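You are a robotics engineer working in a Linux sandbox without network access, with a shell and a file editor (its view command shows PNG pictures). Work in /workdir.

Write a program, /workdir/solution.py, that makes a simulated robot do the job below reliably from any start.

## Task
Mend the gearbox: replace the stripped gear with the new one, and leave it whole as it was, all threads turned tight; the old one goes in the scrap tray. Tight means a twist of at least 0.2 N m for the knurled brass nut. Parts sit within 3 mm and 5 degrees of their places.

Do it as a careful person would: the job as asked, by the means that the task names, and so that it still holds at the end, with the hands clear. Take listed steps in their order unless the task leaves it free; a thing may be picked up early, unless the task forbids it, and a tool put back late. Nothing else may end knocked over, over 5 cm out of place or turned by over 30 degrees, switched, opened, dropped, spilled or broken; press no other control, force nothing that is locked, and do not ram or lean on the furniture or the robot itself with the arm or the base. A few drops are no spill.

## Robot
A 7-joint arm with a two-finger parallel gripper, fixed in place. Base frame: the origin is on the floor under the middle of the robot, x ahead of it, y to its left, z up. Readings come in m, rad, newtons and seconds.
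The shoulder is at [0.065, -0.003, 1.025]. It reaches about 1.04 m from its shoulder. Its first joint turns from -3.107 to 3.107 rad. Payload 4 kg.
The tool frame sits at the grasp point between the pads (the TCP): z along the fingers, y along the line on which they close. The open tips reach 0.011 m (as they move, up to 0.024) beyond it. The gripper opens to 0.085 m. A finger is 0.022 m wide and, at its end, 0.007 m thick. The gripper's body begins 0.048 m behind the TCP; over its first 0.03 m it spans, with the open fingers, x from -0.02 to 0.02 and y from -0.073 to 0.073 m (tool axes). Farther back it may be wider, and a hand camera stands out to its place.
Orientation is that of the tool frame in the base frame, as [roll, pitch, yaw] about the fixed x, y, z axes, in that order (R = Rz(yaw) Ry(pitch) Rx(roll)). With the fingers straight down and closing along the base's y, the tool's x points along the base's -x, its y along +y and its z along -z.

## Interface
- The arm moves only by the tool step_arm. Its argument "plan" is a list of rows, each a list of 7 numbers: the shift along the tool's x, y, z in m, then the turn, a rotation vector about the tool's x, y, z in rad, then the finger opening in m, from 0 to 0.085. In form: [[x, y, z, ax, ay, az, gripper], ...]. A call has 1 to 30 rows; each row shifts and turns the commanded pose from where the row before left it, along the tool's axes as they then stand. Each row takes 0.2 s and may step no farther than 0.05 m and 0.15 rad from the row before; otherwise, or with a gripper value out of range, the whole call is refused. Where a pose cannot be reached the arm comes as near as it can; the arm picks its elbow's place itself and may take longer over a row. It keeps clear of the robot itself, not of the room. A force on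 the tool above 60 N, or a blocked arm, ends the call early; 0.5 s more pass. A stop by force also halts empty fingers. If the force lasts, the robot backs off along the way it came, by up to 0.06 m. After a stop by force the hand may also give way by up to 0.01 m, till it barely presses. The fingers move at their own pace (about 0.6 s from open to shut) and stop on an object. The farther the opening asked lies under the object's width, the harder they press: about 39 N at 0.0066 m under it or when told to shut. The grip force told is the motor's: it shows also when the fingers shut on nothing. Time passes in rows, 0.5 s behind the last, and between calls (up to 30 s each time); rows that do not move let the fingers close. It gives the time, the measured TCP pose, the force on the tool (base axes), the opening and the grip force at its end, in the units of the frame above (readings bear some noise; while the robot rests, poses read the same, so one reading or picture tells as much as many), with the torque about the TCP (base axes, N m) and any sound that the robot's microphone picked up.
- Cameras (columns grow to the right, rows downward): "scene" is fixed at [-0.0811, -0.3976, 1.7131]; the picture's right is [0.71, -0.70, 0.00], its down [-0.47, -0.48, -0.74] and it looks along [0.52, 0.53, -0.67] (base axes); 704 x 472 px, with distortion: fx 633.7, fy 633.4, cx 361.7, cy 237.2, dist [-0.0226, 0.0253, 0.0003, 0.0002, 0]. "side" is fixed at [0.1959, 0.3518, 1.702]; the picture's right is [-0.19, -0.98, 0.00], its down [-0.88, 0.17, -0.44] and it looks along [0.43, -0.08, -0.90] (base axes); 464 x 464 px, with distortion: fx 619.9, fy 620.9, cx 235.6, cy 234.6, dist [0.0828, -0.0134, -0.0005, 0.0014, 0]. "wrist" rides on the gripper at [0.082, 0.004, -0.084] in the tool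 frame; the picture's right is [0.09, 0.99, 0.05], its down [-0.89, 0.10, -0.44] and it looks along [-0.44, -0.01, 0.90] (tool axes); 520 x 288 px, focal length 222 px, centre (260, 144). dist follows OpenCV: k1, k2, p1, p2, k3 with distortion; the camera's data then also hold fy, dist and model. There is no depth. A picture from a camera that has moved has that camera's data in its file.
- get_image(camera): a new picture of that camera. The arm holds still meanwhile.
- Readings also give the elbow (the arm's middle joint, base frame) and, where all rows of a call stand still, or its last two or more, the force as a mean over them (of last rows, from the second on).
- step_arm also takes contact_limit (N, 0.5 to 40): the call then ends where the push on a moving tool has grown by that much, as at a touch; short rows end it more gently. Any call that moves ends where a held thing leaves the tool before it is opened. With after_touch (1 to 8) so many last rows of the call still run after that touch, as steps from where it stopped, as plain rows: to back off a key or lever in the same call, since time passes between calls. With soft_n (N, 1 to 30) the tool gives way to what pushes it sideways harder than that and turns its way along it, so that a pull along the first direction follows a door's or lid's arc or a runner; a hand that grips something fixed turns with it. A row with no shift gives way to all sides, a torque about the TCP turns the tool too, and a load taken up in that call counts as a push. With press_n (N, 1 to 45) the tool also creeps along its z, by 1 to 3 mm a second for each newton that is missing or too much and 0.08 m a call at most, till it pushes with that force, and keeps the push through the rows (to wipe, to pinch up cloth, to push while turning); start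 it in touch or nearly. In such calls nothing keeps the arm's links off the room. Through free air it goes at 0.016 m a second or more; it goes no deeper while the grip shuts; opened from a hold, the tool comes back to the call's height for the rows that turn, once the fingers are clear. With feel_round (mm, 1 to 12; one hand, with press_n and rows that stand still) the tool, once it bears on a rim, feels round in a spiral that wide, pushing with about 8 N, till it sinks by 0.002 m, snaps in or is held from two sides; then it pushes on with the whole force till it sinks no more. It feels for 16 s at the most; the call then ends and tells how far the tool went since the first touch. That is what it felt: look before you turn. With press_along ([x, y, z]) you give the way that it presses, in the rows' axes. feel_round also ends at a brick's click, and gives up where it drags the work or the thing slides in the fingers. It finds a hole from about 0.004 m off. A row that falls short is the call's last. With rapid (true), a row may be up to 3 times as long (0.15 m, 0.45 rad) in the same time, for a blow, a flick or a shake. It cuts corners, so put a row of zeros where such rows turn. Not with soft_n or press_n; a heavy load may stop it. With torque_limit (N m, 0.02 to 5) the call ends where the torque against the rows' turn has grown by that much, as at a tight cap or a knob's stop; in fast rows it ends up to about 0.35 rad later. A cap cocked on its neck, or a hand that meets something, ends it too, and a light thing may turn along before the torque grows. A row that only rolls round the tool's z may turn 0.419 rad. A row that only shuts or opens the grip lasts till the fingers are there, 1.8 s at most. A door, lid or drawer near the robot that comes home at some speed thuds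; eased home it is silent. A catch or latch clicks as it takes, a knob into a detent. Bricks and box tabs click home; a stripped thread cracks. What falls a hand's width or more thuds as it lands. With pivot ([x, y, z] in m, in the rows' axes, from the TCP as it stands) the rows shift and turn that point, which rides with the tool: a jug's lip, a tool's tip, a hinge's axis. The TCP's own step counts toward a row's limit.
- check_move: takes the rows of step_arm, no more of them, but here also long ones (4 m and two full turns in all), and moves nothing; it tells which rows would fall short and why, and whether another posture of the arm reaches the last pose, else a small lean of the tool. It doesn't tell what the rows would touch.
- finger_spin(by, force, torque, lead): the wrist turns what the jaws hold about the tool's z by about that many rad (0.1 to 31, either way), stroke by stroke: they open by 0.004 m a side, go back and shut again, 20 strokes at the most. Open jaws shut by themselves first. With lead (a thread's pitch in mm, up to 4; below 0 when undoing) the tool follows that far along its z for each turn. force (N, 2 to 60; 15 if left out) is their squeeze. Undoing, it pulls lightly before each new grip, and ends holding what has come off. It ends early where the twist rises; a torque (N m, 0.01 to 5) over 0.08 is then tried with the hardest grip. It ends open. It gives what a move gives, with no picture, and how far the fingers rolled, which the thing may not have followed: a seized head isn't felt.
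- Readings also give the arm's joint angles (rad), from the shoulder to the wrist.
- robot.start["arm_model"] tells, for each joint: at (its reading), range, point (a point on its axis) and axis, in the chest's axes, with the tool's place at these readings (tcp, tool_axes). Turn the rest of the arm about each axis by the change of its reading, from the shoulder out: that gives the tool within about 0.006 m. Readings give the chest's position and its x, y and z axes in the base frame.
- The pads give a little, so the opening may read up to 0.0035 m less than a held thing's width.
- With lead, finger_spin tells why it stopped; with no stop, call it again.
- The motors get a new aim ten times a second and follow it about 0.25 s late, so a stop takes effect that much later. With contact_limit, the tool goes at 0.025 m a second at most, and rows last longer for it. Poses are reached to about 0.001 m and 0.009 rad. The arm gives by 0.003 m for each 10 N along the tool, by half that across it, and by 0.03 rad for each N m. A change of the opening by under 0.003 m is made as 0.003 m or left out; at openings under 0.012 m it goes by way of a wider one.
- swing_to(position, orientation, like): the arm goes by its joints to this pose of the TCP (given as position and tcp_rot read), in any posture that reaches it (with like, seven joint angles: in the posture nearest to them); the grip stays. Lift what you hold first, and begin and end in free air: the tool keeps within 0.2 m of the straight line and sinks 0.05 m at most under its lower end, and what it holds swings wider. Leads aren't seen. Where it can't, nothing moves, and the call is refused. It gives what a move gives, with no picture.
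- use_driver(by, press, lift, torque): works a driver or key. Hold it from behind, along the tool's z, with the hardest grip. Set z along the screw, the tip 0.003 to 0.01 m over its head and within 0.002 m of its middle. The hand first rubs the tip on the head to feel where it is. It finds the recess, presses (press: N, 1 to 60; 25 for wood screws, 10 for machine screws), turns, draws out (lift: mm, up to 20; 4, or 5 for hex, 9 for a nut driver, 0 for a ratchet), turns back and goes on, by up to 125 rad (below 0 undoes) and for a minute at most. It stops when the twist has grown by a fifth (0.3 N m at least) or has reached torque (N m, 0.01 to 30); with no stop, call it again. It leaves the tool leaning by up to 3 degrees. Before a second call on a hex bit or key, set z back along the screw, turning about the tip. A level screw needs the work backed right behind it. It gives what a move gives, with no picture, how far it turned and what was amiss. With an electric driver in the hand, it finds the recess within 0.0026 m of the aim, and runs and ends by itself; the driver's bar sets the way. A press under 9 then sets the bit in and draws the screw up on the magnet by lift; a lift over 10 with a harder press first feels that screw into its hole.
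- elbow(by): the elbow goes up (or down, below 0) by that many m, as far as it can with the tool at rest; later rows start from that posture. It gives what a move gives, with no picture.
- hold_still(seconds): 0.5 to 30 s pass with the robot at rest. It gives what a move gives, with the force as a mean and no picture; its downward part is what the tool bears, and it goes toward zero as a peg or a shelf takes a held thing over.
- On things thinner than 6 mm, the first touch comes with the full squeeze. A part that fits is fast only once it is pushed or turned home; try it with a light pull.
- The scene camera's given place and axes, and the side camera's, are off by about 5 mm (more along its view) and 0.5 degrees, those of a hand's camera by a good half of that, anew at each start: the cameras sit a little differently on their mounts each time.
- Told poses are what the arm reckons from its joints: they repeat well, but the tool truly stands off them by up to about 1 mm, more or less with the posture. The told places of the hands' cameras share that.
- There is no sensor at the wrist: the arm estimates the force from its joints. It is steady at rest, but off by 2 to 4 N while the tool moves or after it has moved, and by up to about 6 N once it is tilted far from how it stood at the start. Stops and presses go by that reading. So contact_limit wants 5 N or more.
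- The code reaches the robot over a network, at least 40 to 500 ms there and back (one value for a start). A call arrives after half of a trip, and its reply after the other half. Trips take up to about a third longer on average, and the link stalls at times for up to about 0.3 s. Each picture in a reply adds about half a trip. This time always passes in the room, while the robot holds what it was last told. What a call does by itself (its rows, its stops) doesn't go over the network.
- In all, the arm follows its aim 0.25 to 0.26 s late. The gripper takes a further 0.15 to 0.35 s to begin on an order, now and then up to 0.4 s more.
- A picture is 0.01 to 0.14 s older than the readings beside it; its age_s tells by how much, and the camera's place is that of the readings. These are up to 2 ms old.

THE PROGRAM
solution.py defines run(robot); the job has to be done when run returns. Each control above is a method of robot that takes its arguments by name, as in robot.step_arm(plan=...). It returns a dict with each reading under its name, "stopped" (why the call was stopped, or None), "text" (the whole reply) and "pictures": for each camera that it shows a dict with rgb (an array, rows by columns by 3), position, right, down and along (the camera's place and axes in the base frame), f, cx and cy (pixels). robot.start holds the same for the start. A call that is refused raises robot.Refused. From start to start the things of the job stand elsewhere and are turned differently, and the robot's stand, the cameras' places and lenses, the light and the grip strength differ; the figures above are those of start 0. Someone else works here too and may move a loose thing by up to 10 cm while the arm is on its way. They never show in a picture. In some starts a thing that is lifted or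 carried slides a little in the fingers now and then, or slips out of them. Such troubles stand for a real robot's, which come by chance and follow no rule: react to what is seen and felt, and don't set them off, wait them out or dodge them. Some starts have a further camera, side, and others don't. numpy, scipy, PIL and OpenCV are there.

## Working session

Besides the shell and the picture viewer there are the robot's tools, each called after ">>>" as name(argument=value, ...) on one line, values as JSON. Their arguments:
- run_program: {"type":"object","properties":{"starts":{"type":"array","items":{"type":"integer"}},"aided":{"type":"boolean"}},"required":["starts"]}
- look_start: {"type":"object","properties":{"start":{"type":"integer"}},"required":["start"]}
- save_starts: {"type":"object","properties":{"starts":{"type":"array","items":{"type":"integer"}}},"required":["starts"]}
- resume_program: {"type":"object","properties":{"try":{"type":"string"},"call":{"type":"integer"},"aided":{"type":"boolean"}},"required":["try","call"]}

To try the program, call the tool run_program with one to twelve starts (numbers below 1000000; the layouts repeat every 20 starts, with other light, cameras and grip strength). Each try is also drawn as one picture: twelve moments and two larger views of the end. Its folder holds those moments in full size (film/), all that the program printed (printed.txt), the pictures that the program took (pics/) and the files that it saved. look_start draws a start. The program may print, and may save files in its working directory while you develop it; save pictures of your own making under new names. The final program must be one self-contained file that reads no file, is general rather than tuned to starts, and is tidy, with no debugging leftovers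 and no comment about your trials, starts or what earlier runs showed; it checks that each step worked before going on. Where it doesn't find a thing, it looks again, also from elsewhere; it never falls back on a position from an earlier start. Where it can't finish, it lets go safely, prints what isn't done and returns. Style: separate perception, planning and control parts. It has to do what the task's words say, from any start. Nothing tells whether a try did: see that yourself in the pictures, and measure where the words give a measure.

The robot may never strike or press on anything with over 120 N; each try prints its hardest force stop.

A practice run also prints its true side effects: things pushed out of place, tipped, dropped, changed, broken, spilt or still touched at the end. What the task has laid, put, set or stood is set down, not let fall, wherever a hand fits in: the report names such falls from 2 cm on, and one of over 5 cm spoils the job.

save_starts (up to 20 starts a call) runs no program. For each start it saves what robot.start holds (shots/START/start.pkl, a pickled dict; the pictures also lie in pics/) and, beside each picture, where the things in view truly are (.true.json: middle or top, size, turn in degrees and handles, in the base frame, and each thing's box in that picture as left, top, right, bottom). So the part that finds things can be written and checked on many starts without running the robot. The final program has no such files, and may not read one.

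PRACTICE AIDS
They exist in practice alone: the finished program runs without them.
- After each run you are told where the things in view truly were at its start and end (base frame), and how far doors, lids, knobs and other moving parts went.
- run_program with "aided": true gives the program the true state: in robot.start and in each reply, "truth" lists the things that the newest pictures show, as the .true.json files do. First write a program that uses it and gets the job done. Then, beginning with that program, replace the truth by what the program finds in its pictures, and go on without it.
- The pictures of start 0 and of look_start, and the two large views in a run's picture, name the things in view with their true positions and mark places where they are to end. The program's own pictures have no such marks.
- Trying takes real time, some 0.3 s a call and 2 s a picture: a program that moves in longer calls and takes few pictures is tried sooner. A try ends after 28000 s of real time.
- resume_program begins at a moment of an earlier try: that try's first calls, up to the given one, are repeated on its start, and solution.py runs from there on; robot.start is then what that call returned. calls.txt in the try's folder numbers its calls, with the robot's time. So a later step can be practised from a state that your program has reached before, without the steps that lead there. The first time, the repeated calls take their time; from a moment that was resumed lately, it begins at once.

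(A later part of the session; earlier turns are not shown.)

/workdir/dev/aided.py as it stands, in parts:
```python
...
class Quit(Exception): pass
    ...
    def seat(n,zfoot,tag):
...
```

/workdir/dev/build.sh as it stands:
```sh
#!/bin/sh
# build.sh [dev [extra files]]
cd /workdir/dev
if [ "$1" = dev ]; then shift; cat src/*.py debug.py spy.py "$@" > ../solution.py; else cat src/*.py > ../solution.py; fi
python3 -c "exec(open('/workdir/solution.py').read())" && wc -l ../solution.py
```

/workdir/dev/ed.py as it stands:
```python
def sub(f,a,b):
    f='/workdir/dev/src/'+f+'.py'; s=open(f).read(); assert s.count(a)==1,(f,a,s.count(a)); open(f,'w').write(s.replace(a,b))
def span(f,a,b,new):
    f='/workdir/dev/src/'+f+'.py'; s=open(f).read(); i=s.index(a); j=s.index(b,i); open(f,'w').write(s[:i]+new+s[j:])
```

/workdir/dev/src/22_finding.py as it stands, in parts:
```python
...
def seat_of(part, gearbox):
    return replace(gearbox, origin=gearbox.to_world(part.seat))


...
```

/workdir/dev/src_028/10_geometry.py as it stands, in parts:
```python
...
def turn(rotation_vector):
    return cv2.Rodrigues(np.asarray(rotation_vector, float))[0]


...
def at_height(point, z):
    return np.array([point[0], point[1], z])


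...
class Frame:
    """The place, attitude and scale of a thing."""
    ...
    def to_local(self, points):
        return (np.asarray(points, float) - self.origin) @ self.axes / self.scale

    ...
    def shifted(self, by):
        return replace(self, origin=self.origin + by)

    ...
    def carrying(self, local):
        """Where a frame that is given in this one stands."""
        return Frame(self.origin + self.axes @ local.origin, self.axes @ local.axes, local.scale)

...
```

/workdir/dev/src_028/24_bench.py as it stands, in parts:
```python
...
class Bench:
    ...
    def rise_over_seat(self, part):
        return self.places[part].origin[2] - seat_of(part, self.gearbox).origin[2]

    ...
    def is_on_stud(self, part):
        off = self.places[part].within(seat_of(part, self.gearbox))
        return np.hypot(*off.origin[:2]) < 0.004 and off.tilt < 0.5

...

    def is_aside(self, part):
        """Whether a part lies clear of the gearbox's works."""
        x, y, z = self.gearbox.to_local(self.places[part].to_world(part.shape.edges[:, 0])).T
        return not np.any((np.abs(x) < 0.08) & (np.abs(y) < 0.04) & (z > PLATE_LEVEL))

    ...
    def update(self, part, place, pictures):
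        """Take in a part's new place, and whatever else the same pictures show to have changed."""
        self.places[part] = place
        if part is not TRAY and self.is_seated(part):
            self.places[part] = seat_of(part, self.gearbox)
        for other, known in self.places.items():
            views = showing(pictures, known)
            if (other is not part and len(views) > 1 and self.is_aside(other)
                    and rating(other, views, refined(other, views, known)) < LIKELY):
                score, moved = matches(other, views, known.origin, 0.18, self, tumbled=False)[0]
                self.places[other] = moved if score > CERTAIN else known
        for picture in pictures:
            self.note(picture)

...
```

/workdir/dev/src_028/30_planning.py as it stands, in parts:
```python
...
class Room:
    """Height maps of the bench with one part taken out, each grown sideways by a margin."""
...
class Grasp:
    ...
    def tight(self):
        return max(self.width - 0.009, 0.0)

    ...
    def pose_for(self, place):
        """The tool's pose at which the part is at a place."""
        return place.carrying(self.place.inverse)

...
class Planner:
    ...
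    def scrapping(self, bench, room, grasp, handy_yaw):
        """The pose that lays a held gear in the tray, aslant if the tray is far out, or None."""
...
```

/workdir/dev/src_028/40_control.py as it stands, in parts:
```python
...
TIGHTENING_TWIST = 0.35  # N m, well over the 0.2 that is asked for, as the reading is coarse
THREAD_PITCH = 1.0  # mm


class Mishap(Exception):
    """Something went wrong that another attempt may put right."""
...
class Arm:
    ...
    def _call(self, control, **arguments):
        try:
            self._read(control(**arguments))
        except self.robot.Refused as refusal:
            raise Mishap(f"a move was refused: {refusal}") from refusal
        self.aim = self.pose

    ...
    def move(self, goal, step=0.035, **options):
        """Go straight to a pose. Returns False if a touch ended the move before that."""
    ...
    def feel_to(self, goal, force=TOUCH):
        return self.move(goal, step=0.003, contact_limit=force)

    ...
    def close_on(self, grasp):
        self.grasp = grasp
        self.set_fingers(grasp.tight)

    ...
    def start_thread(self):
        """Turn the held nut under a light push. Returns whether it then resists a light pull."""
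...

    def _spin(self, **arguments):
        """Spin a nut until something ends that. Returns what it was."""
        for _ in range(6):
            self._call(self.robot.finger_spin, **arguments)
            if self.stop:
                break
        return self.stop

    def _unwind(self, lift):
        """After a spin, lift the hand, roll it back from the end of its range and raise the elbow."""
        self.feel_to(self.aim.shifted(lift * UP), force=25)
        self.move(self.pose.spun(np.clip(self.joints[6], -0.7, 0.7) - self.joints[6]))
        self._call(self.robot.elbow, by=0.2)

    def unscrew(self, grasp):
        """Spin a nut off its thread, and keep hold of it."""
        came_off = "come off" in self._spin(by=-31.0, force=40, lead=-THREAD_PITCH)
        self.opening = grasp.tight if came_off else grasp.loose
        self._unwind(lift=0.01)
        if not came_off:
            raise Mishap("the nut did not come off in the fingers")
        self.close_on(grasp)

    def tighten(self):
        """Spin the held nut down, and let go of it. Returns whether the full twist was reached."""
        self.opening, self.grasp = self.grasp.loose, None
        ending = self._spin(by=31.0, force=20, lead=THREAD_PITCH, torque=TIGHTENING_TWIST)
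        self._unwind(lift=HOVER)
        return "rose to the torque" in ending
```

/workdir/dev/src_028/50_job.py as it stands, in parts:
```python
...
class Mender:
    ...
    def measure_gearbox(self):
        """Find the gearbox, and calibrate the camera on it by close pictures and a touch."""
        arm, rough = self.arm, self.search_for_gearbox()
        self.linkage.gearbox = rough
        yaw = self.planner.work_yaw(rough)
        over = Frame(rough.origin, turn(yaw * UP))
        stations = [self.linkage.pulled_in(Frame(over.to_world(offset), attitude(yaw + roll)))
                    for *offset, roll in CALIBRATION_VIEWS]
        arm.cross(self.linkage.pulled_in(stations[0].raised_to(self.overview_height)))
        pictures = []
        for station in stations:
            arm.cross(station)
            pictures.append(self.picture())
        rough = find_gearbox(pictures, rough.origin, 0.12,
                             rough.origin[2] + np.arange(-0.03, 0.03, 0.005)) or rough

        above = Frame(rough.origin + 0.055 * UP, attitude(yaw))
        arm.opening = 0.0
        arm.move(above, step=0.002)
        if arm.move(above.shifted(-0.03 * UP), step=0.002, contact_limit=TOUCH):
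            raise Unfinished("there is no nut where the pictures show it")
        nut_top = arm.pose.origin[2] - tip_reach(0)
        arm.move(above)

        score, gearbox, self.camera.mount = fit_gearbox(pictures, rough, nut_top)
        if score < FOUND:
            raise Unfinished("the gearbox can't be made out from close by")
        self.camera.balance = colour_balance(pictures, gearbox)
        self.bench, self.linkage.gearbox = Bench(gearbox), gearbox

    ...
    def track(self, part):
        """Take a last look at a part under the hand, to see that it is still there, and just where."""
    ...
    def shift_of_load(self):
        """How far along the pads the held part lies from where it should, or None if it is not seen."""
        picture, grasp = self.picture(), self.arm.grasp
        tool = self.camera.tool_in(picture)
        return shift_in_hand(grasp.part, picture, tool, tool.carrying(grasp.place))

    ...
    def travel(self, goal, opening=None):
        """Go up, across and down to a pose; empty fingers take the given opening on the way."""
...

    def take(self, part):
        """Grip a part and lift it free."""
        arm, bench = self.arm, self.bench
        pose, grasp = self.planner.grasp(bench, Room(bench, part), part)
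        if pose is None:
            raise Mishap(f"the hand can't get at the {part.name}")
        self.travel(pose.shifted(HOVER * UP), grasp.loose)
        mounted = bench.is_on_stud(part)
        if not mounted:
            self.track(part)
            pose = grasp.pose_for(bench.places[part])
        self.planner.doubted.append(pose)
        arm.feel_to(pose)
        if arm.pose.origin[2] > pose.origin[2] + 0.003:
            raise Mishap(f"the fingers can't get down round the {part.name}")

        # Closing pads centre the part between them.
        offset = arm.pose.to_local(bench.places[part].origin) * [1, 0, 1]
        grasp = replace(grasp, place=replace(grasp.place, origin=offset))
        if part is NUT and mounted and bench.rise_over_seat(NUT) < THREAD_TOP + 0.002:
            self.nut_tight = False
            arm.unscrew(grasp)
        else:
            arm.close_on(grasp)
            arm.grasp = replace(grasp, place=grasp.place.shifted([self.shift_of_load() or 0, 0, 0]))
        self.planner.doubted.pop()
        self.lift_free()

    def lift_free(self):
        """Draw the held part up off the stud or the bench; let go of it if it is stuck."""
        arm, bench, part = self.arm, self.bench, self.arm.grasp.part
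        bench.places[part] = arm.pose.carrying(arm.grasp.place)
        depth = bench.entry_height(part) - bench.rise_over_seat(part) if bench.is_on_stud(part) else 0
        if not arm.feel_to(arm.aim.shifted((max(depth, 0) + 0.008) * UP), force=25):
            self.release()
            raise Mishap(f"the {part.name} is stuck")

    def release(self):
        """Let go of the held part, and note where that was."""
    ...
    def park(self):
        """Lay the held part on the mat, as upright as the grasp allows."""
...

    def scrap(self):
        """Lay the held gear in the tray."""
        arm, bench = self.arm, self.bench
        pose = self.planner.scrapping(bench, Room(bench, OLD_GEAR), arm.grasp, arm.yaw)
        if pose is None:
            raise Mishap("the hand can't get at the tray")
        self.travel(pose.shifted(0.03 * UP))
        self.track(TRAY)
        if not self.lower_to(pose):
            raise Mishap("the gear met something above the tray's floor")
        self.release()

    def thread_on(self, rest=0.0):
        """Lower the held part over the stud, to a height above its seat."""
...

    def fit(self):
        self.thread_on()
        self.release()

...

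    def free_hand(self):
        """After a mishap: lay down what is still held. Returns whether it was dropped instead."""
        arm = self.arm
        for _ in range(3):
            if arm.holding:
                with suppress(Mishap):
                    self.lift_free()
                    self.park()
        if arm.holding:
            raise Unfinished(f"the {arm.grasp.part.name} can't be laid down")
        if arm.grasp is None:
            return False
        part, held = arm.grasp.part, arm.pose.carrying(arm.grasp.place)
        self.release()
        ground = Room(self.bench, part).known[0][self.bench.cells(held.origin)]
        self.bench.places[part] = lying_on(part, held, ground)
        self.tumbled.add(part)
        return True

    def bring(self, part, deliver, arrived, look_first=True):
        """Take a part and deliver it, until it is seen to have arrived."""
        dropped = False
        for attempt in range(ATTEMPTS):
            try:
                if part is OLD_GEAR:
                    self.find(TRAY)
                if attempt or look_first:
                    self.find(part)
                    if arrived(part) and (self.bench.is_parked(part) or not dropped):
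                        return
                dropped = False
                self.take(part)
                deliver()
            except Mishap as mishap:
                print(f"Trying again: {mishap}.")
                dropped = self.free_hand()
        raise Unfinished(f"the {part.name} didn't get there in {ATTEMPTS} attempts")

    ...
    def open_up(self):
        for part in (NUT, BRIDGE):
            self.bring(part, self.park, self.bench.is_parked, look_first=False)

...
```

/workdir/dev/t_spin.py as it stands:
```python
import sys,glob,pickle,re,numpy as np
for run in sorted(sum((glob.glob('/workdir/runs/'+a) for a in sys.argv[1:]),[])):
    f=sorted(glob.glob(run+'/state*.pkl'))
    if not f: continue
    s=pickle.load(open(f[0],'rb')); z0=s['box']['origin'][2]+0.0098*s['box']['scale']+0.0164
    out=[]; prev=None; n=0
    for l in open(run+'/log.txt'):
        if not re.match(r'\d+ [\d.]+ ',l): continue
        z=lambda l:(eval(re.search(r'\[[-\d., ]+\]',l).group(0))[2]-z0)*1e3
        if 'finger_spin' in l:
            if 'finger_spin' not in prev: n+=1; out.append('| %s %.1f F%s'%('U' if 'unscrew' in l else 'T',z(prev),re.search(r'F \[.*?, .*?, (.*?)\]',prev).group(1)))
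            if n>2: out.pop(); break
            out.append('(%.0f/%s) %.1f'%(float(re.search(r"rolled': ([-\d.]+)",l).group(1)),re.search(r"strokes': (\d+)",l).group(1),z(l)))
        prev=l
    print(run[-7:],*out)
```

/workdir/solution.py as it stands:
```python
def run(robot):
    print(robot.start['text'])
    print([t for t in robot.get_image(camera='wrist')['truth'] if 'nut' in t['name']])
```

```bash
cd /workdir && ls runs | tail -15; python3 dev/t_spin.py '03*'; for r in $(ls runs | grep '^03' | grep 'start'); do echo $r; grep -B3 -A3 finger_spin runs/$r/log.txt 2>/dev/null | cut -c1-330; done | head -90
```

```text
029_start210
029_start211
029_start212
029_start213
029_start214
029_start215
029_start216
029_start217
029_start218
029_start219
030_start201
030_start205
030_start214
031_start201
032_start201
tart201 | U 0.1 F1.8 (-14/6) 3.1 (-13/5) 4.9 (-13/5) 7.1 (-3/2) 12.9 | T 6.6 F-0.1 (16/6) 5.2 (16/6) 2.0 (8/5) 0.5
tart205 | U -0.4 F1.5 (-0/2) 0.1 | U 0.1 F2.3 (-0/2) 0.9
tart214 | U 0.0 F-1.0 (-12/5) 1.1 (-13/5) 2.3 (-9/4) 9.1 | T 6.7 F3.9 (16/6) 10.0 (9/5) 16.2
030_start201
66 103.6 swing_to swing<cross  [0.6352, 0.2625, 0.97] [3.141, 0.0, 1.525] F [-0.6, 1.5, 0.3] M 0.05 w 0.0397 0.0   
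67 105.7  travel<take  [0.6356, 0.2623, 0.8491] [3.141, 0.0, 1.525] F [0.0, 2.1, 1.0] M -0.05 w 0.0397 0.0   
68 108.3  feel_to<take {'contact_limit': 6} [0.6352, 0.2622, 0.8244] [3.141, 0.002, 1.525] F [-0.7, 1.7, 1.8] M -0.02 w 0.0397 0.1   
69 185.8 finger_spin _spin<unscrew {'by': -31.0, 'force': 40, 'lead': -1.0} [0.6351, 0.2623, 0.8274] [3.134, 0.007, -2.845] F [-0.5, 1.8, 0.2] M -0.02 w 0.0383 0.0 {'fingers rolled': -14.486, 'strokes': 6}  ('q', [0.173, 1.044, -0.627, 1.026, 0.565, 1.216, 2.704])
70 258.1 finger_spin _spin<unscrew {'by': -31.0, 'force': 40, 'lead': -1.0} [0.6353, 0.2622, 0.8292] [3.129, -0.002, -2.676] F [-1.4, 1.9, 0.5] M -0.08 w 0.0383 0.0 {'fingers rolled': -12.741, 'strokes': 5}  ('q', [0.154, 1.066, -0.695, 1.004, 0.616, 1.257, 2.855])
71 329.9 finger_spin _spin<unscrew {'by': -31.0, 'force': 40, 'lead': -1.0} [0.6354, 0.2629, 0.8314] [-3.138, -0.002, -2.679] F [-1.6, 1.0, -0.4] M 0.02 w 0.0383 0.1 {'fingers rolled': -12.566, 'strokes': 5}  ('q', [0.166, 1.059, -0.684, 1.005, 0.621, 1.26, 2.843])
72 349.4 finger_spin _spin<unscrew {'by': -31.0, 'force': 40, 'lead': -1.0} [0.6355, 0.2626, 0.8372] [3.141, 0.002, -2.681] F [-1.7, 1.0, 0.1] M -0.13 w 0.0259 41.4 {'fingers rolled': -3.142, 'strokes': 2} it has come off its thread and is still held ('q', [0.161, 1.052, -0.689, 1.002, 0.618, 1.265, 2.845])
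73 351.0  feel_to<_unwind {'contact_limit': 25} [0.6359, 0.2621, 0.8473] [3.141, 0.002, -2.681] F [-1.6, 0.2, 0.6] M -0.02 w 0.0259 41.7   ('q', [0.161, 1.042, -0.693, 0.991, 0.613, 1.286, 2.85])
74 355.0  _unwind<unscrew  [0.6358, 0.2619, 0.8478] [-3.141, 0.002, 1.456] F [-1.8, 1.6, -0.4] M 0.02 w 0.0259 42.0   
75 356.1 elbow _unwind<unscrew {'by': 0.2} [0.6358, 0.2617, 0.8472] [-3.141, 0.002, 1.457] F [-1.8, 1.6, -0.1] M 0.02 w 0.0259 42.2 {'out of reach, approached as far as the arm can': 'row 1'}  
--
243 603.0  start_thread<screw_on {'contact_limit': 15} [0.6352, 0.2625, 0.831] [-3.141, 0.0, 0.175] F [1.0, 3.5, -9.4] M -0.04 w 0.0259 33.3   
244 604.6  start_thread<screw_on  [0.6352, 0.2625, 0.8309] [-3.14, 0.0, 0.175] F [-2.6, 1.7, -0.1] M -0.04 w 0.0259 33.1   
  # start_thread  True 0.0s
245 667.6 finger_spin _spin<tighten {'by': 31.0, 'force': 20, 'lead': 1.0, 'torque': 0.35} [0.6352, 0.2625, 0.8295] [-3.141, 0.009, -2.796] F [-0.9, 0.5, 1.4] M -0.08 w 0.0383 0.0 {'fingers rolled': 15.533, 'strokes': 6}  ('q', [0.691, 1.009, 0.637, 1.058, -0.565, 1.227, -2.906])
246 739.8 finger_spin _spin<tighten {'by': 31.0, 'force': 20, 'lead': 1.0, 'torque': 0.35} [0.6349, 0.2627, 0.8263] [-3.128, 0.007, -2.628] F [-1.9, 1.9, -0.4] M -0.06 w 0.0383 0.3 {'fingers rolled': 15.533, 'strokes': 6}  ('q', [0.686, 1.004, 0.599, 1.063, -0.522, 1.204, -2.765])
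247 792.4 finger_spin _spin<tighten {'by': 31.0, 'force': 20, 'lead': 1.0, 'torque': 0.35} [0.6362, 0.2617, 0.8248] [-3.138, -0.012, -0.782] F [-1.7, 0.9, 1.9] M -0.06 w 0.0389 0.1 {'fingers rolled': 8.29, 'strokes': 5} the twist at the wrist rose to the torque asked for 
248 795.0  feel_to<_unwind {'contact_limit': 25} [0.6356, 0.2618, 0.8502] [-3.136, -0.012, -0.782] F [-1.0, 0.8, 0.3] M -0.12 w 0.0389 0.1   
249 796.6  _unwind<tighten  [0.6351, 0.262, 0.8503] [-3.14, -0.012, -0.363] F [-3.1, 0.8, -0.3] M -0.06 w 0.0389 0.1   
250 797.6 elbow _unwind<tighten {'by': 0.2} [0.6354, 0.2616, 0.8503] [-3.14, -0.012, -0.365] F [-3.1, 0.9, 0.0] M -0.07 w 0.0389 0.1 {'out of reach, approached as far as the arm can': 'row 1'}  
030_start205
65 92.9  cross<travel  [0.6867, 0.1226, 0.8381] [-3.138, 0.002, 1.517] F [-0.5, 0.6, 0.1] M -0.09 w 0.0375 0.1   
66 94.1 swing_to swing<cross  [0.687, 0.1218, 0.8389] [3.14, 0.002, 1.517] F [-1.6, -0.3, -0.1] M -0.05 w 0.0375 0.1   
67 96.6  feel_to<take {'contact_limit': 6} [0.6867, 0.1217, 0.8132] [-3.142, 0.002, 1.517] F [0.2, -0.6, 1.5] M -0.06 w 0.0375 0.0   
68 109.2 finger_spin _spin<unscrew {'by': -31.0, 'force': 40, 'lead': -1.0} [0.6873, 0.1215, 0.8137] [-3.14, 0.002, 1.728] F [-0.6, 0.8, 0.3] M -0.16 w 0.036 0.1 {'fingers rolled': -0.227, 'strokes': 2} it turns too hard, or the strokes slip, at about 2.05 N m 
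69 111.2  feel_to<_unwind {'contact_limit': 25} [0.6873, 0.1218, 0.8237] [-3.138, 0.002, 1.728] F [-1.0, 0.4, -0.3] M -0.13 w 0.0387 0.0   
70 113.0  _unwind<unscrew  [0.6874, 0.1219, 0.8237] [-3.136, 0.0, 0.934] F [-0.2, -0.2, 3.3] M -0.04 w 0.0387 0.1   
71 114.0 elbow _unwind<unscrew {'by': 0.2} [0.6874, 0.1219, 0.8239] [-3.137, 0.0, 0.937] F [-0.3, -0.2, 3.1] M -0.03 w 0.0387 0.1 {'out of reach, approached as far as the arm can': 'row 1'}  
--
81 125.5  cross<travel  [0.6874, 0.1217, 0.8386] [3.142, -0.005, 2.047] F [-1.7, -0.7, 2.0] M -0.05 w 0.0381 0.0   
82 126.7 swing_to swing<cross  [0.6873, 0.122, 0.8387] [3.138, -0.003, 2.044] F [-1.2, -1.4, 0.7] M 0.03 w 0.0381 0.0   
83 129.1  feel_to<take {'contact_limit': 6} [0.6874, 0.1221, 0.8137] [3.14, -0.003, 2.044] F [-0.7, -0.2, 2.3] M 0.16 w 0.0381 0.0   
84 142.1 finger_spin _spin<unscrew {'by': -31.0, 'force': 40, 'lead': -1.0} [0.6874, 0.1207, 0.8145] [-3.141, -0.007, 1.817] F [-1.0, 0.1, 0.7] M -0.17 w 0.0459 0.1 {'fingers rolled': -0.087, 'strokes': 2} it turns too hard, or the strokes slip, at about 1.47 N m 
85 143.5  feel_to<_unwind {'contact_limit': 25} [0.6872, 0.1205, 0.8248] [-3.141, -0.007, 1.817] F [-2.8, -0.5, -0.8] M -0.01 w 0.0381 0.0   
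86 145.6  _unwind<unscrew  [0.6872, 0.1202, 0.8243] [3.14, -0.005, 0.873] F [-0.6, 0.4, 2.1] M 0.01 w 0.0381 0.0   
87 146.6 elbow _unwind<unscrew {'by': 0.2} [0.6871, 0.1202, 0.8243] [3.14, -0.005, 0.876] F [-0.6, 0.3, 2.1] M 0.01 w 0.0381 0.0 {'out of reach, approached as far as the arm can': 'row 1'}  
--
97 158.2  cross<travel  [0.6872, 0.1219, 0.8388] [-3.137, 0.003, 0.991] F [-1.5, -0.3, 1.5] M -0.04 w 0.0381 0.1   
98 159.4 swing_to swing<cross  [0.6871, 0.1218, 0.8385] [-3.14, 0.002, 0.993] F [0.9, 0.2, 1.0] M -0.06 w 0.0381 0.0   
99 161.8  feel_to<take {'contact_limit': 6} [0.6871, 0.1219, 0.8131] [-3.138, 0.004, 0.993] F [-1.0, -0.4, 2.1] M -0.05 w 0.0381 0.1   
100 176.0 finger_spin _spin<unscrew {'by': -31.0, 'force': 40, 'lead': -1.0} [0.6874, 0.1221, 0.8147] [3.14, 0.004, 1.712] F [-1.3, -0.9, 1.1] M -0.1 w 0.0468 0.1 {'fingers rolled': -0.524, 'strokes': 2} it turns too hard, or the strokes slip, at about 2.01 N m 
101 177.5  feel_to<_unwind {'contact_limit': 25} [0.6874, 0.1219, 0.8254] [3.14, 0.004, 1.712] F [-1.7, -0.5, 1.3] M -0.07 w 0.0375 0.1   
102 179.3  _unwind<unscrew  [0.6874, 0.1222, 0.8255] [-3.14, 0.002, 0.972] F [-0.4, -1.2, 0.9] M 0.05 w 0.0375 0.0   
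103 180.3 elbow _unwind<unscrew {'by': 0.2} [0.6875, 0.1218, 0.8256] [3.142, 0.002, 0.974] F [-0.3, -1.1, 1.0] M 0.05 w 0.0375 0.0 {'out of reach, approached as far as the arm can': 'row 1'}  
--
165 264.4  cross<travel  [0.6872, 0.1213, 0.8383] [-3.14, -0.002, 1.517] F [-0.3, -0.4, 2.4] M -0.19 w 0.0384 0.0   
166 265.3 swing_to swing<cross  [0.6869, 0.1216, 0.8388] [3.14, -0.002, 1.517] F [-0.2, -0.3, 2.0] M -0.03 w 0.0384 0.1   
167 267.7  feel_to<take {'contact_limit': 6} [0.6875, 0.1222, 0.8133] [3.141, -0.002, 1.517] F [-0.4, -0.7, 3.2] M 0.04 w 0.0384 0.2   
168 280.3 finger_spin _spin<unscrew {'by': -31.0, 'force': 40, 'lead': -1.0} [0.6875, 0.1225, 0.8141] [3.138, 0.0, 1.73] F [0.0, 0.6, 0.8] M 0.07 w 0.0357 0.1 {'fingers rolled': -0.122, 'strokes': 2} it turns too hard, or the strokes slip, at about 1.86 N m 
169 281.8  feel_to<_unwind {'contact_limit': 25} [0.687, 0.1227, 0.8238] [3.138, 0.0, 1.73] F [-1.2, -1.3, 0.6] M -0.3 w 0.0384 0.0   
170 283.7  _unwind<unscrew  [0.6866, 0.1232, 0.8238] [3.14, 0.0, 0.918] F [0.3, -0.5, 0.5] M -0.24 w 0.0384 0.2   
171 284.6 elbow _unwind<unscrew {'by': 0.2} [0.6867, 0.123, 0.8238] [3.14, 0.0, 0.921] F [0.4, -0.8, 0.5] M -0.24 w 0.0384 0.0 {'out of reach, approached as far as the arm can': 'row 1'}  
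--
201 326.5  cross<travel  [0.6868, 0.122, 0.8379] [-3.138, -0.003, 2.039] F [-0.2, -0.7, 1.0] M 0.05 w 0.0381 0.1   
202 327.7 swing_to swing<cross  [0.6877, 0.122, 0.8382] [-3.14, -0.002, 2.044] F [-0.5, -0.2, 0.6] M -0.06 w 0.0381 0.0   
203 330.1  feel_to<take {'contact_limit': 6} [0.6869, 0.1217, 0.8132] [-3.14, -0.002, 2.044] F [-1.6, 0.6, 2.8] M 0.03 w 0.0381 0.0   
204 342.8 finger_spin _spin<unscrew {'by': -31.0, 'force': 40, 'lead': -1.0} [0.6868, 0.1206, 0.8148] [3.14, -0.002, 1.806] F [-1.3, 0.1, 1.5] M -0.06 w 0.0459 0.1 {'fingers rolled': -0.087, 'strokes': 2} it turns too hard, or the strokes slip, at about 1.44 N m 
205 344.2  feel_to<_unwind {'contact_limit': 25} [0.6875, 0.1208, 0.8248] [3.14, -0.002, 1.806] F [-1.2, 0.2, -0.6] M -0.14 w 0.0381 0.2   
206 346.3  _unwind<unscrew  [0.6879, 0.1216, 0.8253] [3.137, -0.002, 0.883] F [-1.6, -0.3, 1.4] M -0.15 w 0.0381 0.1   
207 347.2 elbow _unwind<unscrew {'by': 0.2} [0.6879, 0.1213, 0.8244] [3.138, 0.0, 0.883] F [-1.7, -0.8, 0.9] M -0.18 w 0.0381 0.2 {'out of reach, approached as far as the arm can': 'row 1'}  
--
217 360.2  cross<travel  [0.6877, 0.1223, 0.8385] [-3.138, 0.0, 0.991] F [-2.0, -1.1, 0.8] M -0.05 w 0.0381 0.2   
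218 361.4 swing_to swing<cross  [0.6875, 0.122, 0.8387] [-3.14, -0.002, 0.993] F [-1.1, -2.2, 1.3] M -0.11 w 0.0381 0.0   
219 363.9  feel_to<take {'contact_limit': 6} [0.6875, 0.122, 0.8132] [-3.138, -0.002, 0.995] F [-1.7, -0.5, 1.7] M 0.15 w 0.0381 0.0   
220 380.1 finger_spin _spin<unscrew {'by': -31.0, 'force': 40, 'lead': -1.0} [0.6872, 0.1226, 0.8119] [3.138, -0.003, 1.443] F [-2.0, -0.3, 2.2] M 0.05 w 0.0237 41.7 {'fingers rolled': -0.367, 'strokes': 1} the grip shut on nothing 
221 381.6  feel_to<_unwind {'contact_limit': 25} [0.6873, 0.1219, 0.8215] [3.138, -0.003, 1.443] F [-1.3, -0.9, 0.4] M -0.08 w 0.0384 0.0   
222 383.1  _unwind<unscrew  [0.6874, 0.1217, 0.8213] [3.14, -0.003, 0.941] F [-1.1, -1.2, 0.5] M -0.2 w 0.0384 0.0   
223 384.0 elbow _unwind<unscrew {'by': 0.2} [0.6875, 0.1214, 0.8212] [3.14, -0.003, 0.942] F [-1.1, -1.2, 0.4] M -0.2 w 0.0384 0.0 {'out of reach, approached as far as the arm can': 'row 1'}  
--
239 406.9  cross<travel  [0.6875, 0.122, 0.8393] [-3.141, 0.002, -1.363] F [-2.4, -0.2, 1.9] M -0.1 w 0.0375 0.1   
240 408.1 swing_to swing<cross  [0.6877, 0.1215, 0.8387] [-3.141, 0.001, -1.36] F [-2.7, 0.3, 2.5] M -0.08 w 0.0375 0.0   
241 410.6  feel_to<take {'contact_limit': 6} [0.6874, 0.122, 0.8131] [3.14, 0.001, -1.362] F [-2.6, 0.1, 1.9] M 0.05 w 0.0375 0.0   
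242 423.2 finger_spin _spin<unscrew {'by': -31.0, 'force': 40, 'lead': -1.0} [0.6876, 0.121, 0.8135] [3.138, 0.003, -1.399] F [-1.7, -0.8, 1.2] M 0.09 w 0.0363 0.1 {'fingers rolled': -0.087, 'strokes': 2} it turns too hard, or the strokes slip, at about 1.84 N m 
243 424.6  feel_to<_unwind {'contact_limit': 25} [0.6874, 0.1208, 0.8234] [3.138, 0.003, -1.399] F [-2.0, 0.4, -0.3] M -0.21 w 0.0363 0.0   
244 426.7  _unwind<unscrew  [0.6874, 0.1204, 0.8232] [3.136, 0.002, -0.534] F [-1.6, -0.4, 1.0] M 0.0 w 0.0363 0.1   
245 427.7 elbow _unwind<unscrew {'by': 0.2} [0.6875, 0.1204, 0.8234] [3.136, 0.002, -0.536] F [-1.6, -0.5, 0.9] M 0.0 w 0.0363 0.0 {'out of reach, approached as far as the arm can': 'row 1'}  
030_start214
65 106.5  cross<travel  [0.5999, 0.1003, 0.8458] [3.14, -0.001, 1.499] F [1.6, 1.1, -2.4] M 0.07 w 0.0376 0.0   
66 107.9 swing_to swing<cross  [0.6001, 0.1004, 0.8465] [-3.138, 0.002, 1.496] F [0.9, 1.5, -0.8] M -0.12 w 0.0376 0.1   
67 110.6  feel_to<take {'contact_limit': 6} [0.6003, 0.1007, 0.821] [-3.136, 0.002, 1.496] F [0.6, 0.9, -1.0] M -0.07 w 0.0376 0.1   
68 174.3 finger_spin _spin<unscrew {'by': -31.0, 'force': 40, 'lead': -1.0} [0.5992, 0.1018, 0.8221] [3.141, -0.007, -2.689] F [2.1, 0.1, -0.5] M 0.05 w 0.036 0.2 {'fingers rolled': -11.519, 'strokes': 5}  ('q', [-0.209, 0.939, -0.768, 1.403, 0.688, 1.082, 2.911])
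69 250.2 finger_spin _spin<unscrew {'by': -31.0, 'force': 40, 'lead': -1.0} [0.5985, 0.1017, 0.8233] [-3.131, 0.0, -2.683] F [-0.1, -2.1, -1.2] M 0.07 w 0.036 0.0 {'fingers rolled': -12.566, 'strokes': 5}  ('q', [-0.225, 0.946, -0.808, 1.417, 0.735, 1.091, 2.883])
70 305.1 finger_spin _spin<unscrew {'by': -31.0, 'force': 40, 'lead': -1.0} [0.599, 0.101, 0.8301] [3.138, 0.012, -2.681] F [-0.2, 0.7, -2.6] M -0.16 w 0.0245 41.1 {'fingers rolled': -9.425, 'strokes': 4} it has come off its thread and is still held ('q', [-0.25, 0.942, -0.84, 1.419, 0.737, 1.096, 2.89])
71 306.6  feel_to<_unwind {'contact_limit': 25} [0.5987, 0.1014, 0.8402] [3.138, 0.012, -2.681] F [0.8, -0.7, -0.8] M 0.01 w 0.0245 40.8   ('q', [-0.253, 0.929, -0.846, 1.41, 0.726, 1.115, 2.897])
72 310.6  _unwind<unscrew  [0.5989, 0.1017, 0.8407] [3.138, 0.01, 1.405] F [2.6, 1.7, -1.8] M -0.06 w 0.0245 41.1   ('q', [0.019, 0.789, -0.307, 1.408, 0.274, 0.988, 1.012])
73 312.0 elbow _unwind<unscrew {'by': 0.2} [0.5988, 0.1013, 0.84] [3.136, 0.01, 1.407] F [2.5, 1.0, -1.0] M -0.05 w 0.0245 41.0 {'out of reach, approached as far as the arm can': 'row 1'}  
--
227 540.8  start_thread<screw_on {'contact_limit': 15} [0.6004, 0.1005, 0.8277] [3.14, -0.003, 0.121] F [2.6, 1.4, -7.3] M -0.1 w 0.0245 39.8   ('q', [0.354, 0.787, 0.304, 1.438, -0.26, 0.949, 0.134])
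228 542.4  start_thread<screw_on  [0.6004, 0.1005, 0.8277] [3.14, -0.005, 0.122] F [-1.6, 0.6, 3.9] M -0.05 w 0.0245 39.8   ('q', [0.354, 0.789, 0.302, 1.438, -0.26, 0.949, 0.136])
```

```bash
cd /workdir && cat dev/debug.py; grep -n "def on_stud" -A32 dev/src/22_finding.py
```

```text
import pickle as _pickle, sys as _sys, time as _time
class _Log:
    def __init__(s, robot):
        s.r=robot; s.start=robot.start; s.Refused=robot.Refused; s.n=0; s.k=0; s.last=robot.start; s.f=open('log.txt','w'); s.tag=None
        _pickle.dump(robot.start,open('start.pkl','wb'))
    def note(s,*a):
        print('  #',*a,file=s.f); s.f.flush()
    def __getattr__(s,name):
        def call(**kw):
            if s.k>900: raise SystemExit("call cap")
            try: o=getattr(s.r,name)(**kw)
            except s.Refused as e:
                s.k+=1; print(s.k,name,'REFUSED',e,file=s.f); s.f.flush(); raise
            s.k+=1
            fr=_sys._getframe(1); st=[]
            while fr and fr.f_code.co_name not in('run',): st+=[fr.f_code.co_name]*(fr.f_code.co_name not in('picture','spy','move','_dmove')); fr=fr.f_back
            if name=='get_image':
                tag=s.tag or (st[0] if st else 'x'); s.tag=None
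                d=dict(o,reading={k:v for k,v in s.last.items() if k not in('pictures','truth')},stack=st,call=s.k)
                d['pictures']={c:dict(p,rgb=None,png=cv2.imencode('.png',p['rgb'])[1]) for c,p in o['pictures'].items()}
                _pickle.dump(d,open(f'p{s.n:03d}_{tag}.pkl','wb'))
                tr=' '.join(f"{t['name'].split()[0]}{t['centre']}y{t['yaw']:.0f}t{t['tilt']}" for t in o.get('truth') or [] if 'centre' in t and t['name'] in('new gear','bearing bridge','knurled brass nut','stripped gear') and np.linalg.norm(np.array(t['centre'])-s.last['position'])<0.06)
                print(s.k,'PIC',s.n,tag,kw['camera'],tr,file=s.f); s.n+=1
            elif 'position' in o:
                s.last=o
                ex={k:v for k,v in o.items() if k not in ('stopped','text','time_s','position','tcp_rot','wrist_force','moment','gripper_width','grip_force','joint angles','elbow','chest position','chest axes','truth','pictures','arm_model','mean force') and not k.startswith('joints allow') and not k.startswith('stopped')}
                stop=(o['stopped'] or '').replace("the force on the tool changed by as much as was asked; the commanded pose now lies on the row's line, as far along as the tool got",'TOUCH')
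                print(s.k,o['time_s'],name if name!='step_arm' else '','<'.join(st[1:3]),{k:(round(v,3) if isinstance(v,float) else v) for k,v in kw.items() if k not in('plan','position','orientation','like')} or '',o['position'],o['tcp_rot'],'F',o['wrist_force'],'M',o['moment'][2],'w',o['gripper_width'],o['grip_force'],ex or '',stop,('q',o['joint angles']) if abs(o['joint angles'][2])>0.3 else '',file=s.f)
            s.f.flush()
            return o
        return call
_run=run
def run(robot):
    global LOG
    LOG=_Log(robot); t=_time.time(); c=_time.process_time()
    _run(LOG)
    print('real %.0f cpu %.0f'%(_time.time()-t,_time.process_time()-c))
213:def on_stud(part, pictures, gearbox):
214-    """Where a part sits on the stud, at its seat or short of it, or None."""
215-    seat = seat_of(part, gearbox)
216-    views = showing(pictures, seat)
217-    if len(views) < 2:
218-        return None
219-    rises = np.arange(0.003, STUD_TIP - part.seat[2] + 0.012, 0.001)[:, None] * UP
220-    short = refined(part, views, best_shift(part.shape, views, seat, rises)[1])
221-    home = refined(part, views, seat, free=False)
222-    place = short if rating(part, views, short) > rating(part, views, home) + 0.07 else home
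223-    centred = apart(place.origin, seat.origin) < 0.004
224-    enough = FAINT if part.shape is GEAR_SHAPE else FOUND  # pale gears hardly show on bright steel
225-    return place if centred and rating(part, views, place) > enough else None
226-
227-
228-def tracked(part, picture, place):
229-    """A place made exact by a close picture, or None if the part has left it."""
230-    slack = 0.01 if part is TRAY else 0.0036
231-    _, guess = best_shift(part.shape, [picture], place, shifts_within(1.5 * slack, count=31))
232-    seen = refined(part, [picture], guess, free=False)
233-    still = apart(seen.origin, place.origin) < slack
234-    return seen if still and rating(part, [picture], seen) > LIKELY else None
235-
236-
237-def shift_in_hand(part, picture, tool, place):
238-    """How far a held part seems to lie off its place along the pads, or None if it is not seen."""
239-    along = tool.axes[:, 0]
240-    _, guess = best_shift(part.shape, [picture], place, np.arange(-0.008, 0.008, 0.0004)[:, None] * along)
241-
242-    def arrange(change):
243-        return [(part.shape, guess.shifted(tool.axes[:, :2] @ change))]
244-
245-    seen = arrange(fit_edges([picture], arrange, [0.002, 0.0005], (2, 1.5)))[0][1]
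```

```bash
cd /workdir/dev && cat > /tmp/e1.py <<'EOF'
from ed import *
sub('40_control','''THREAD_PITCH = 1.0  # mm
''','''THREAD_PITCH = 0.001
''')
span('40_control','    def _spin(self, **arguments):','    def _unwind(self','''    def _spin(self, sense, travel, **arguments):
        """Spin a nut that has so far to go down (sense 1) or up (-1). Returns what ended that.

        The hand creeps as it spins, so after each turn it is set upright again, level with the nut.
        """
        start = self.pose.origin[2]
        for turns in range(1, 15):
            self._call(self.robot.finger_spin, by=sense * 2 * np.pi, lead=sense * 1000 * THREAD_PITCH,
                       **arguments)
            if self.stop:
                break
            self.move(Frame(at_height(self.pose.origin, start - sense * min(turns * THREAD_PITCH, travel)),
                            turn(arc(self.pose.axes[:, 2], -UP)) @ self.pose.axes))
        return self.stop

''')
sub('40_control','''    def unscrew(self, grasp):
        """Spin a nut off its thread, and keep hold of it."""
        came_off = "come off" in self._spin(by=-31.0, force=40, lead=-THREAD_PITCH)
''','''    def unscrew(self, grasp, rise):
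        """Spin a nut that stands so far above its seat off its thread, and keep hold of it."""
        came_off = "come off" in self._spin(-1, max(THREAD_TOP - THREAD_PITCH - rise, 0), force=40)
''')
sub('40_control','''    def tighten(self):
        """Spin the held nut down, and let go of it. Returns whether the full twist was reached."""
''','''    def tighten(self, rise):
        """Spin the held nut down to its seat, and let go. Returns whether the full twist was reached."""
''')
sub('40_control','''self._spin(by=31.0, force=20, lead=THREAD_PITCH, torque=TIGHTENING_TWIST)''','''self._spin(1, max(rise - THREAD_PITCH, 0), force=20, torque=TIGHTENING_TWIST)''')

sub('50_job','''rough.origin + 0.055 * UP''','''rough.origin + 0.065 * UP''')
sub('50_job','''above.shifted(-0.03 * UP), step=0.002''','''above.shifted(-0.05 * UP), step=0.002''')
span('50_job','    def take(self, part):','    def lift_free','''    def reach_for(self, part):
        """Bring the open fingers down round a part. Returns the grasp that closing them will give."""
        arm, bench = self.arm, self.bench
        pose, grasp = self.planner.grasp(bench, Room(bench, part), part)
        if pose is None:
            raise Mishap(f"the hand can't get at the {part.name}")
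        self.travel(pose.shifted(HOVER * UP), grasp.loose)
        if not bench.is_on_stud(part):
            self.track(part)
            pose = grasp.pose_for(bench.places[part])
        self.planner.doubted.append(pose)
        arm.feel_to(pose)
        if arm.pose.origin[2] > pose.origin[2] + 0.003:
            raise Mishap(f"the fingers can't get down round the {part.name}")
        centred = arm.pose.to_local(bench.places[part].origin) * [1, 0, 1]
        return replace(grasp, place=replace(grasp.place, origin=centred))

    def take(self, part):
        """Grip a part and lift it free."""
        arm, bench, grasp = self.arm, self.bench, self.reach_for(part)
        if part is NUT and bench.is_nut_below(THREAD_TOP + 0.002):
            self.nut_tight = False
            arm.unscrew(grasp, bench.rise_over_seat(NUT))
        else:
            arm.close_on(grasp)
            arm.grasp = replace(grasp, place=grasp.place.shifted([self.shift_of_load() or 0, 0, 0]))
        self.planner.doubted.pop()
        self.lift_free()

''')
sub('50_job','''    def scrap(self):
        """Lay the held gear in the tray."""
        arm, bench = self.arm, self.bench
        pose = self.planner.scrapping(bench, Room(bench, OLD_GEAR), arm.grasp, arm.yaw)
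''','''    def put_aside(self, part):
        self.take(part)
        self.park()

    def scrap(self, part):
        """Take a part and lay it in the tray."""
        arm, bench = self.arm, self.bench
        self.take(part)
        pose = self.planner.scrapping(bench, Room(bench, part), arm.grasp, arm.yaw)
''')
span('50_job','    def fit(self):','    def free_hand','''    def fit(self, part):
        self.take(part)
        self.thread_on()
        self.release()

    def screw_on(self, nut):
        """Start the nut on its thread, unless it already runs there freely, and turn it tight."""
        arm, bench = self.arm, self.bench
        if bench.is_nut_below(THREAD_TOP - 0.0015) and not self.nut_tight:
            arm.close_on(self.reach_for(nut))
        else:
            self.take(nut)
            self.thread_on(rest=THREAD_TOP)
            if not (arm.start_thread() or arm.start_thread()):
                raise Mishap("the nut's thread doesn't catch")
        bench.places[nut] = arm.pose.carrying(arm.grasp.place)
        self.nut_tight = arm.tighten(bench.rise_over_seat(nut))

''')
sub('50_job','''        """Take a part and deliver it, until it is seen to have arrived."""''','''        """Deliver a part, again and again if need be, until it is seen to have arrived."""''')
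sub('50_job','''                self.take(part)
                deliver()
''','''                deliver(part)
''')
sub('50_job','self.bring(part, self.park,','self.bring(part, self.put_aside,')
sub('24_bench','''    def is_aside(self, part):''','''    def is_nut_below(self, rise):
        """Whether the nut is on the stud, less than so far above its seat."""
        return self.is_on_stud(NUT) and self.rise_over_seat(NUT) < rise

    def is_aside(self, part):''')
sub('24_bench','''            self.places[part] = seat_of(part, self.gearbox)
        for other''','''            self.places[part] = seat_of(part, self.gearbox)
        elif part is NUT and self.is_nut_below(THREAD_TOP + 0.002):
            self.places[part] = seat_of(part, self.gearbox).shifted(self.rise_over_seat(part) * UP)
        for other''')
EOF
PYTHONPATH=. python3 /tmp/e1.py && ./build.sh dev && awk 'length>110' src/*.py
```

```text
1940 ../solution.py
```

>>> run_program(starts=[205,214,201,216], aided=true)

```text
start 205: the program ran to its end; ended at 830 s after 310 calls; force stops 0; side effects: none; picture: runs/033_start205/film.png
truly, at the start (base frame, m): output gear middle [0.685, 0.081, 0.777], turned -93.0 degrees; new gear middle [0.568, 0.038, 0.746], turned 123.0 degrees; bearing bridge middle [0.688, 0.129, 0.792], turned -93.0 degrees; knurled brass nut middle [0.688, 0.122, 0.804], turned -93.0 degrees; stripped gear middle [0.688, 0.122, 0.777], turned -93.0 degrees; scrap tray top [0.749, -0.04, 0.74], turned 39.0 degrees; knurled nut middle [0.517, -0.229, 0.743], turned -108.0 degrees; red lamp middle [0.58, -0.24, 0.747], turned -110.0 degrees; square pillar middle [0.768, -0.249, 0.803], turned -37.0 degrees; crossbar middle [0.529, -0.422, 0.746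], turned -79.0 degrees; pillar stand middle [0.768, -0.249, 0.746], turned -37.0 degrees; scrap tray middle [0.749, -0.04, 0.747], turned 39.0 degrees
truly, at the end (base frame, m): output gear middle [0.685, 0.081, 0.777], turned -93.0 degrees; new gear middle [0.687, 0.122, 0.777], turned 117.0 degrees; bearing bridge middle [0.688, 0.129, 0.792], turned -93.0 degrees; knurled brass nut middle [0.688, 0.122, 0.804], turned -103.0 degrees; stripped gear middle [0.75, -0.04, 0.75], turned -93.0 degrees; scrap tray top [0.749, -0.04, 0.74], turned 39.0 degrees; scrap tray middle [0.749, -0.04, 0.747], turned 39.0 degrees; square pillar middle [0.768, -0.249, 0.803], turned -37.0 degrees; red lamp middle [0.58, -0.24, 0.747], turned -110.0 degrees; pillar stand middle [0.768, -0.249, 0.746], turned -37.0 degrees; knurled nut middle [0.517, -0.229, 0.743], turned -108.0 degrees; leaflet middle [0.977, 0.092, 0.862], turned -89.0 degrees
Trying again: the bearing bridge seems to have been moved.
Done: the gearbox is mended and the stripped gear lies in the tray.
real 556 cpu 57

start 214: the program ran to its end; ended at 905 s after 304 calls; force stops 0; side effects: none; picture: runs/033_start214/film.png
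truly, at the start (base frame, m): output gear middle [0.597, 0.06, 0.776], turned -94.0 degrees; new gear middle [0.437, -0.044, 0.745], turned 50.0 degrees; bearing bridge middle [0.601, 0.109, 0.792], turned -94.0 degrees; knurled brass nut middle [0.6, 0.102, 0.805], turned -125.0 degrees; stripped gear middle [0.6, 0.102, 0.776], turned -94.0 degrees; scrap tray top [0.672, -0.075, 0.739], turned 75.0 degrees; red lamp middle [0.573, -0.245, 0.747], turned -99.0 degrees; square pillar middle [0.655, -0.252, 0.802], turned -54.0 degrees; scrap tray middle [0.672, -0.075, 0.745], turned 75.0 degrees; knurled nut middle [0.463, -0.326, 0.742], turned -78.0 degrees; pillar stand middle [0.655, -0.252, 0.745], turned -54.0 degrees; crossbar middle [0.436, -0.476, 0.744], turned -110.0 degrees
truly, at the end (base frame, m): output gear middle [0.597, 0.06, 0.776], turned -94.0 degrees; new gear middle [0.6, 0.102, 0.776], turned 41.0 degrees; bearing bridge middle [0.601, 0.109, 0.792], turned -94.0 degrees; knurled brass nut middle [0.6, 0.102, 0.803], turned -111.0 degrees; stripped gear middle [0.67, -0.075, 0.749], turned -94.0 degrees; scrap tray top [0.672, -0.075, 0.739], turned 75.0 degrees; square pillar middle [0.655, -0.252, 0.802], turned -54.0 degrees; scrap tray middle [0.672, -0.075, 0.745], turned 75.0 degrees; red lamp middle [0.573, -0.245, 0.747], turned -99.0 degrees; pillar stand middle [0.655, -0.252, 0.745], turned -54.0 degrees; knurled nut middle [0.463, -0.326, 0.742], turned -78.0 degrees; leaflet middle [0.941, -0.004, 0.867], turned -91.0 degrees
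Trying again: the bearing bridge seems to have been moved.
Done: the gearbox is mended and the stripped gear lies in the tray.
real 567 cpu 71

start 201: the program ran to its end; ended at 895 s after 297 calls; force stops 0; side effects: none; picture: runs/033_start201/film.png
truly, at the start (base frame, m): output gear middle [0.633, 0.218, 0.777], turned -93.0 degrees; new gear middle [0.629, 0.127, 0.744], turned -61.0 degrees; bearing bridge middle [0.636, 0.27, 0.793], turned -93.0 degrees; knurled brass nut middle [0.635, 0.262, 0.806], turned -93.0 degrees; stripped gear middle [0.635, 0.262, 0.777], turned -93.0 degrees; scrap tray top [0.616, -0.01, 0.738], turned -98.0 degrees
truly, at the end (base frame, m): output gear middle [0.633, 0.218, 0.777], turned -93.0 degrees; new gear middle [0.636, 0.263, 0.777], turned -63.0 degrees; bearing bridge middle [0.636, 0.27, 0.793], turned -93.0 degrees; knurled brass nut middle [0.635, 0.262, 0.806], turned -91.0 degrees; stripped gear middle [0.616, -0.01, 0.748], turned -93.0 degrees; scrap tray top [0.616, -0.01, 0.738], turned -98.0 degrees; square pillar middle [0.707, -0.097, 0.801], turned -116.0 degrees; scrap tray middle [0.616, -0.01, 0.745], turned -98.0 degrees; knurled nut middle [0.5, -0.105, 0.741], turned -63.0 degrees; red lamp middle [0.589, -0.148, 0.746], turned -103.0 degrees; pillar stand middle [0.707, -0.097, 0.744], turned -116.0 degrees; gate foot middle [0.618, -0.303, 0.753], turned -116.0 degrees
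Done: the gearbox is mended and the stripped gear lies in the tray.
real 529 cpu 19

start 216: the program ran to its end; ended at 767 s after 277 calls; force stops 0; side effects: none; picture: runs/033_start216/film.png
truly, at the start (base frame, m): output gear middle [0.552, 0.331, 0.792], turned -84.0 degrees; new gear middle [0.468, 0.231, 0.76], turned -71.0 degrees; bearing bridge middle [0.546, 0.382, 0.808], turned -84.0 degrees; knurled brass nut middle [0.547, 0.374, 0.82], turned -84.0 degrees; stripped gear middle [0.547, 0.374, 0.792], turned -84.0 degrees; scrap tray top [0.668, 0.257, 0.753], turned -63.0 degrees; knurled nut middle [0.467, -0.035, 0.757], turned -135.0 degrees; red lamp middle [0.598, 0.017, 0.761], turned -100.0 degrees; square pillar middle [0.689, 0.002, 0.816], turned -124.0 degrees; scrap tray middle [0.668, 0.257, 0.76], turned -63.0 degrees; pillar stand middle [0.689, 0.002, 0.759], turned -124.0 degrees
truly, at the end (base frame, m): output gear middle [0.552, 0.331, 0.792], turned -84.0 degrees; new gear middle [0.547, 0.374, 0.792], turned -68.0 degrees; bearing bridge middle [0.547, 0.381, 0.808], turned -84.0 degrees; knurled brass nut middle [0.547, 0.374, 0.82], turned -82.0 degrees; stripped gear middle [0.668, 0.256, 0.763], turned -84.0 degrees; scrap tray top [0.668, 0.257, 0.753], turned -63.0 degrees; scrap tray middle [0.668, 0.257, 0.76], turned -63.0 degrees; square pillar middle [0.689, 0.002, 0.816], turned -124.0 degrees; red lamp middle [0.598, 0.017, 0.761], turned -100.0 degrees; pillar stand middle [0.689, 0.002, 0.759], turned -124.0 degrees; leaflet middle [0.858, 0.457, 0.888], turned -81.0 degrees; knurled nut middle [0.467, -0.035, 0.757], turned -135.0 degrees
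Done: the gearbox is mended and the stripped gear lies in the tray.
real 479 cpu 16
```

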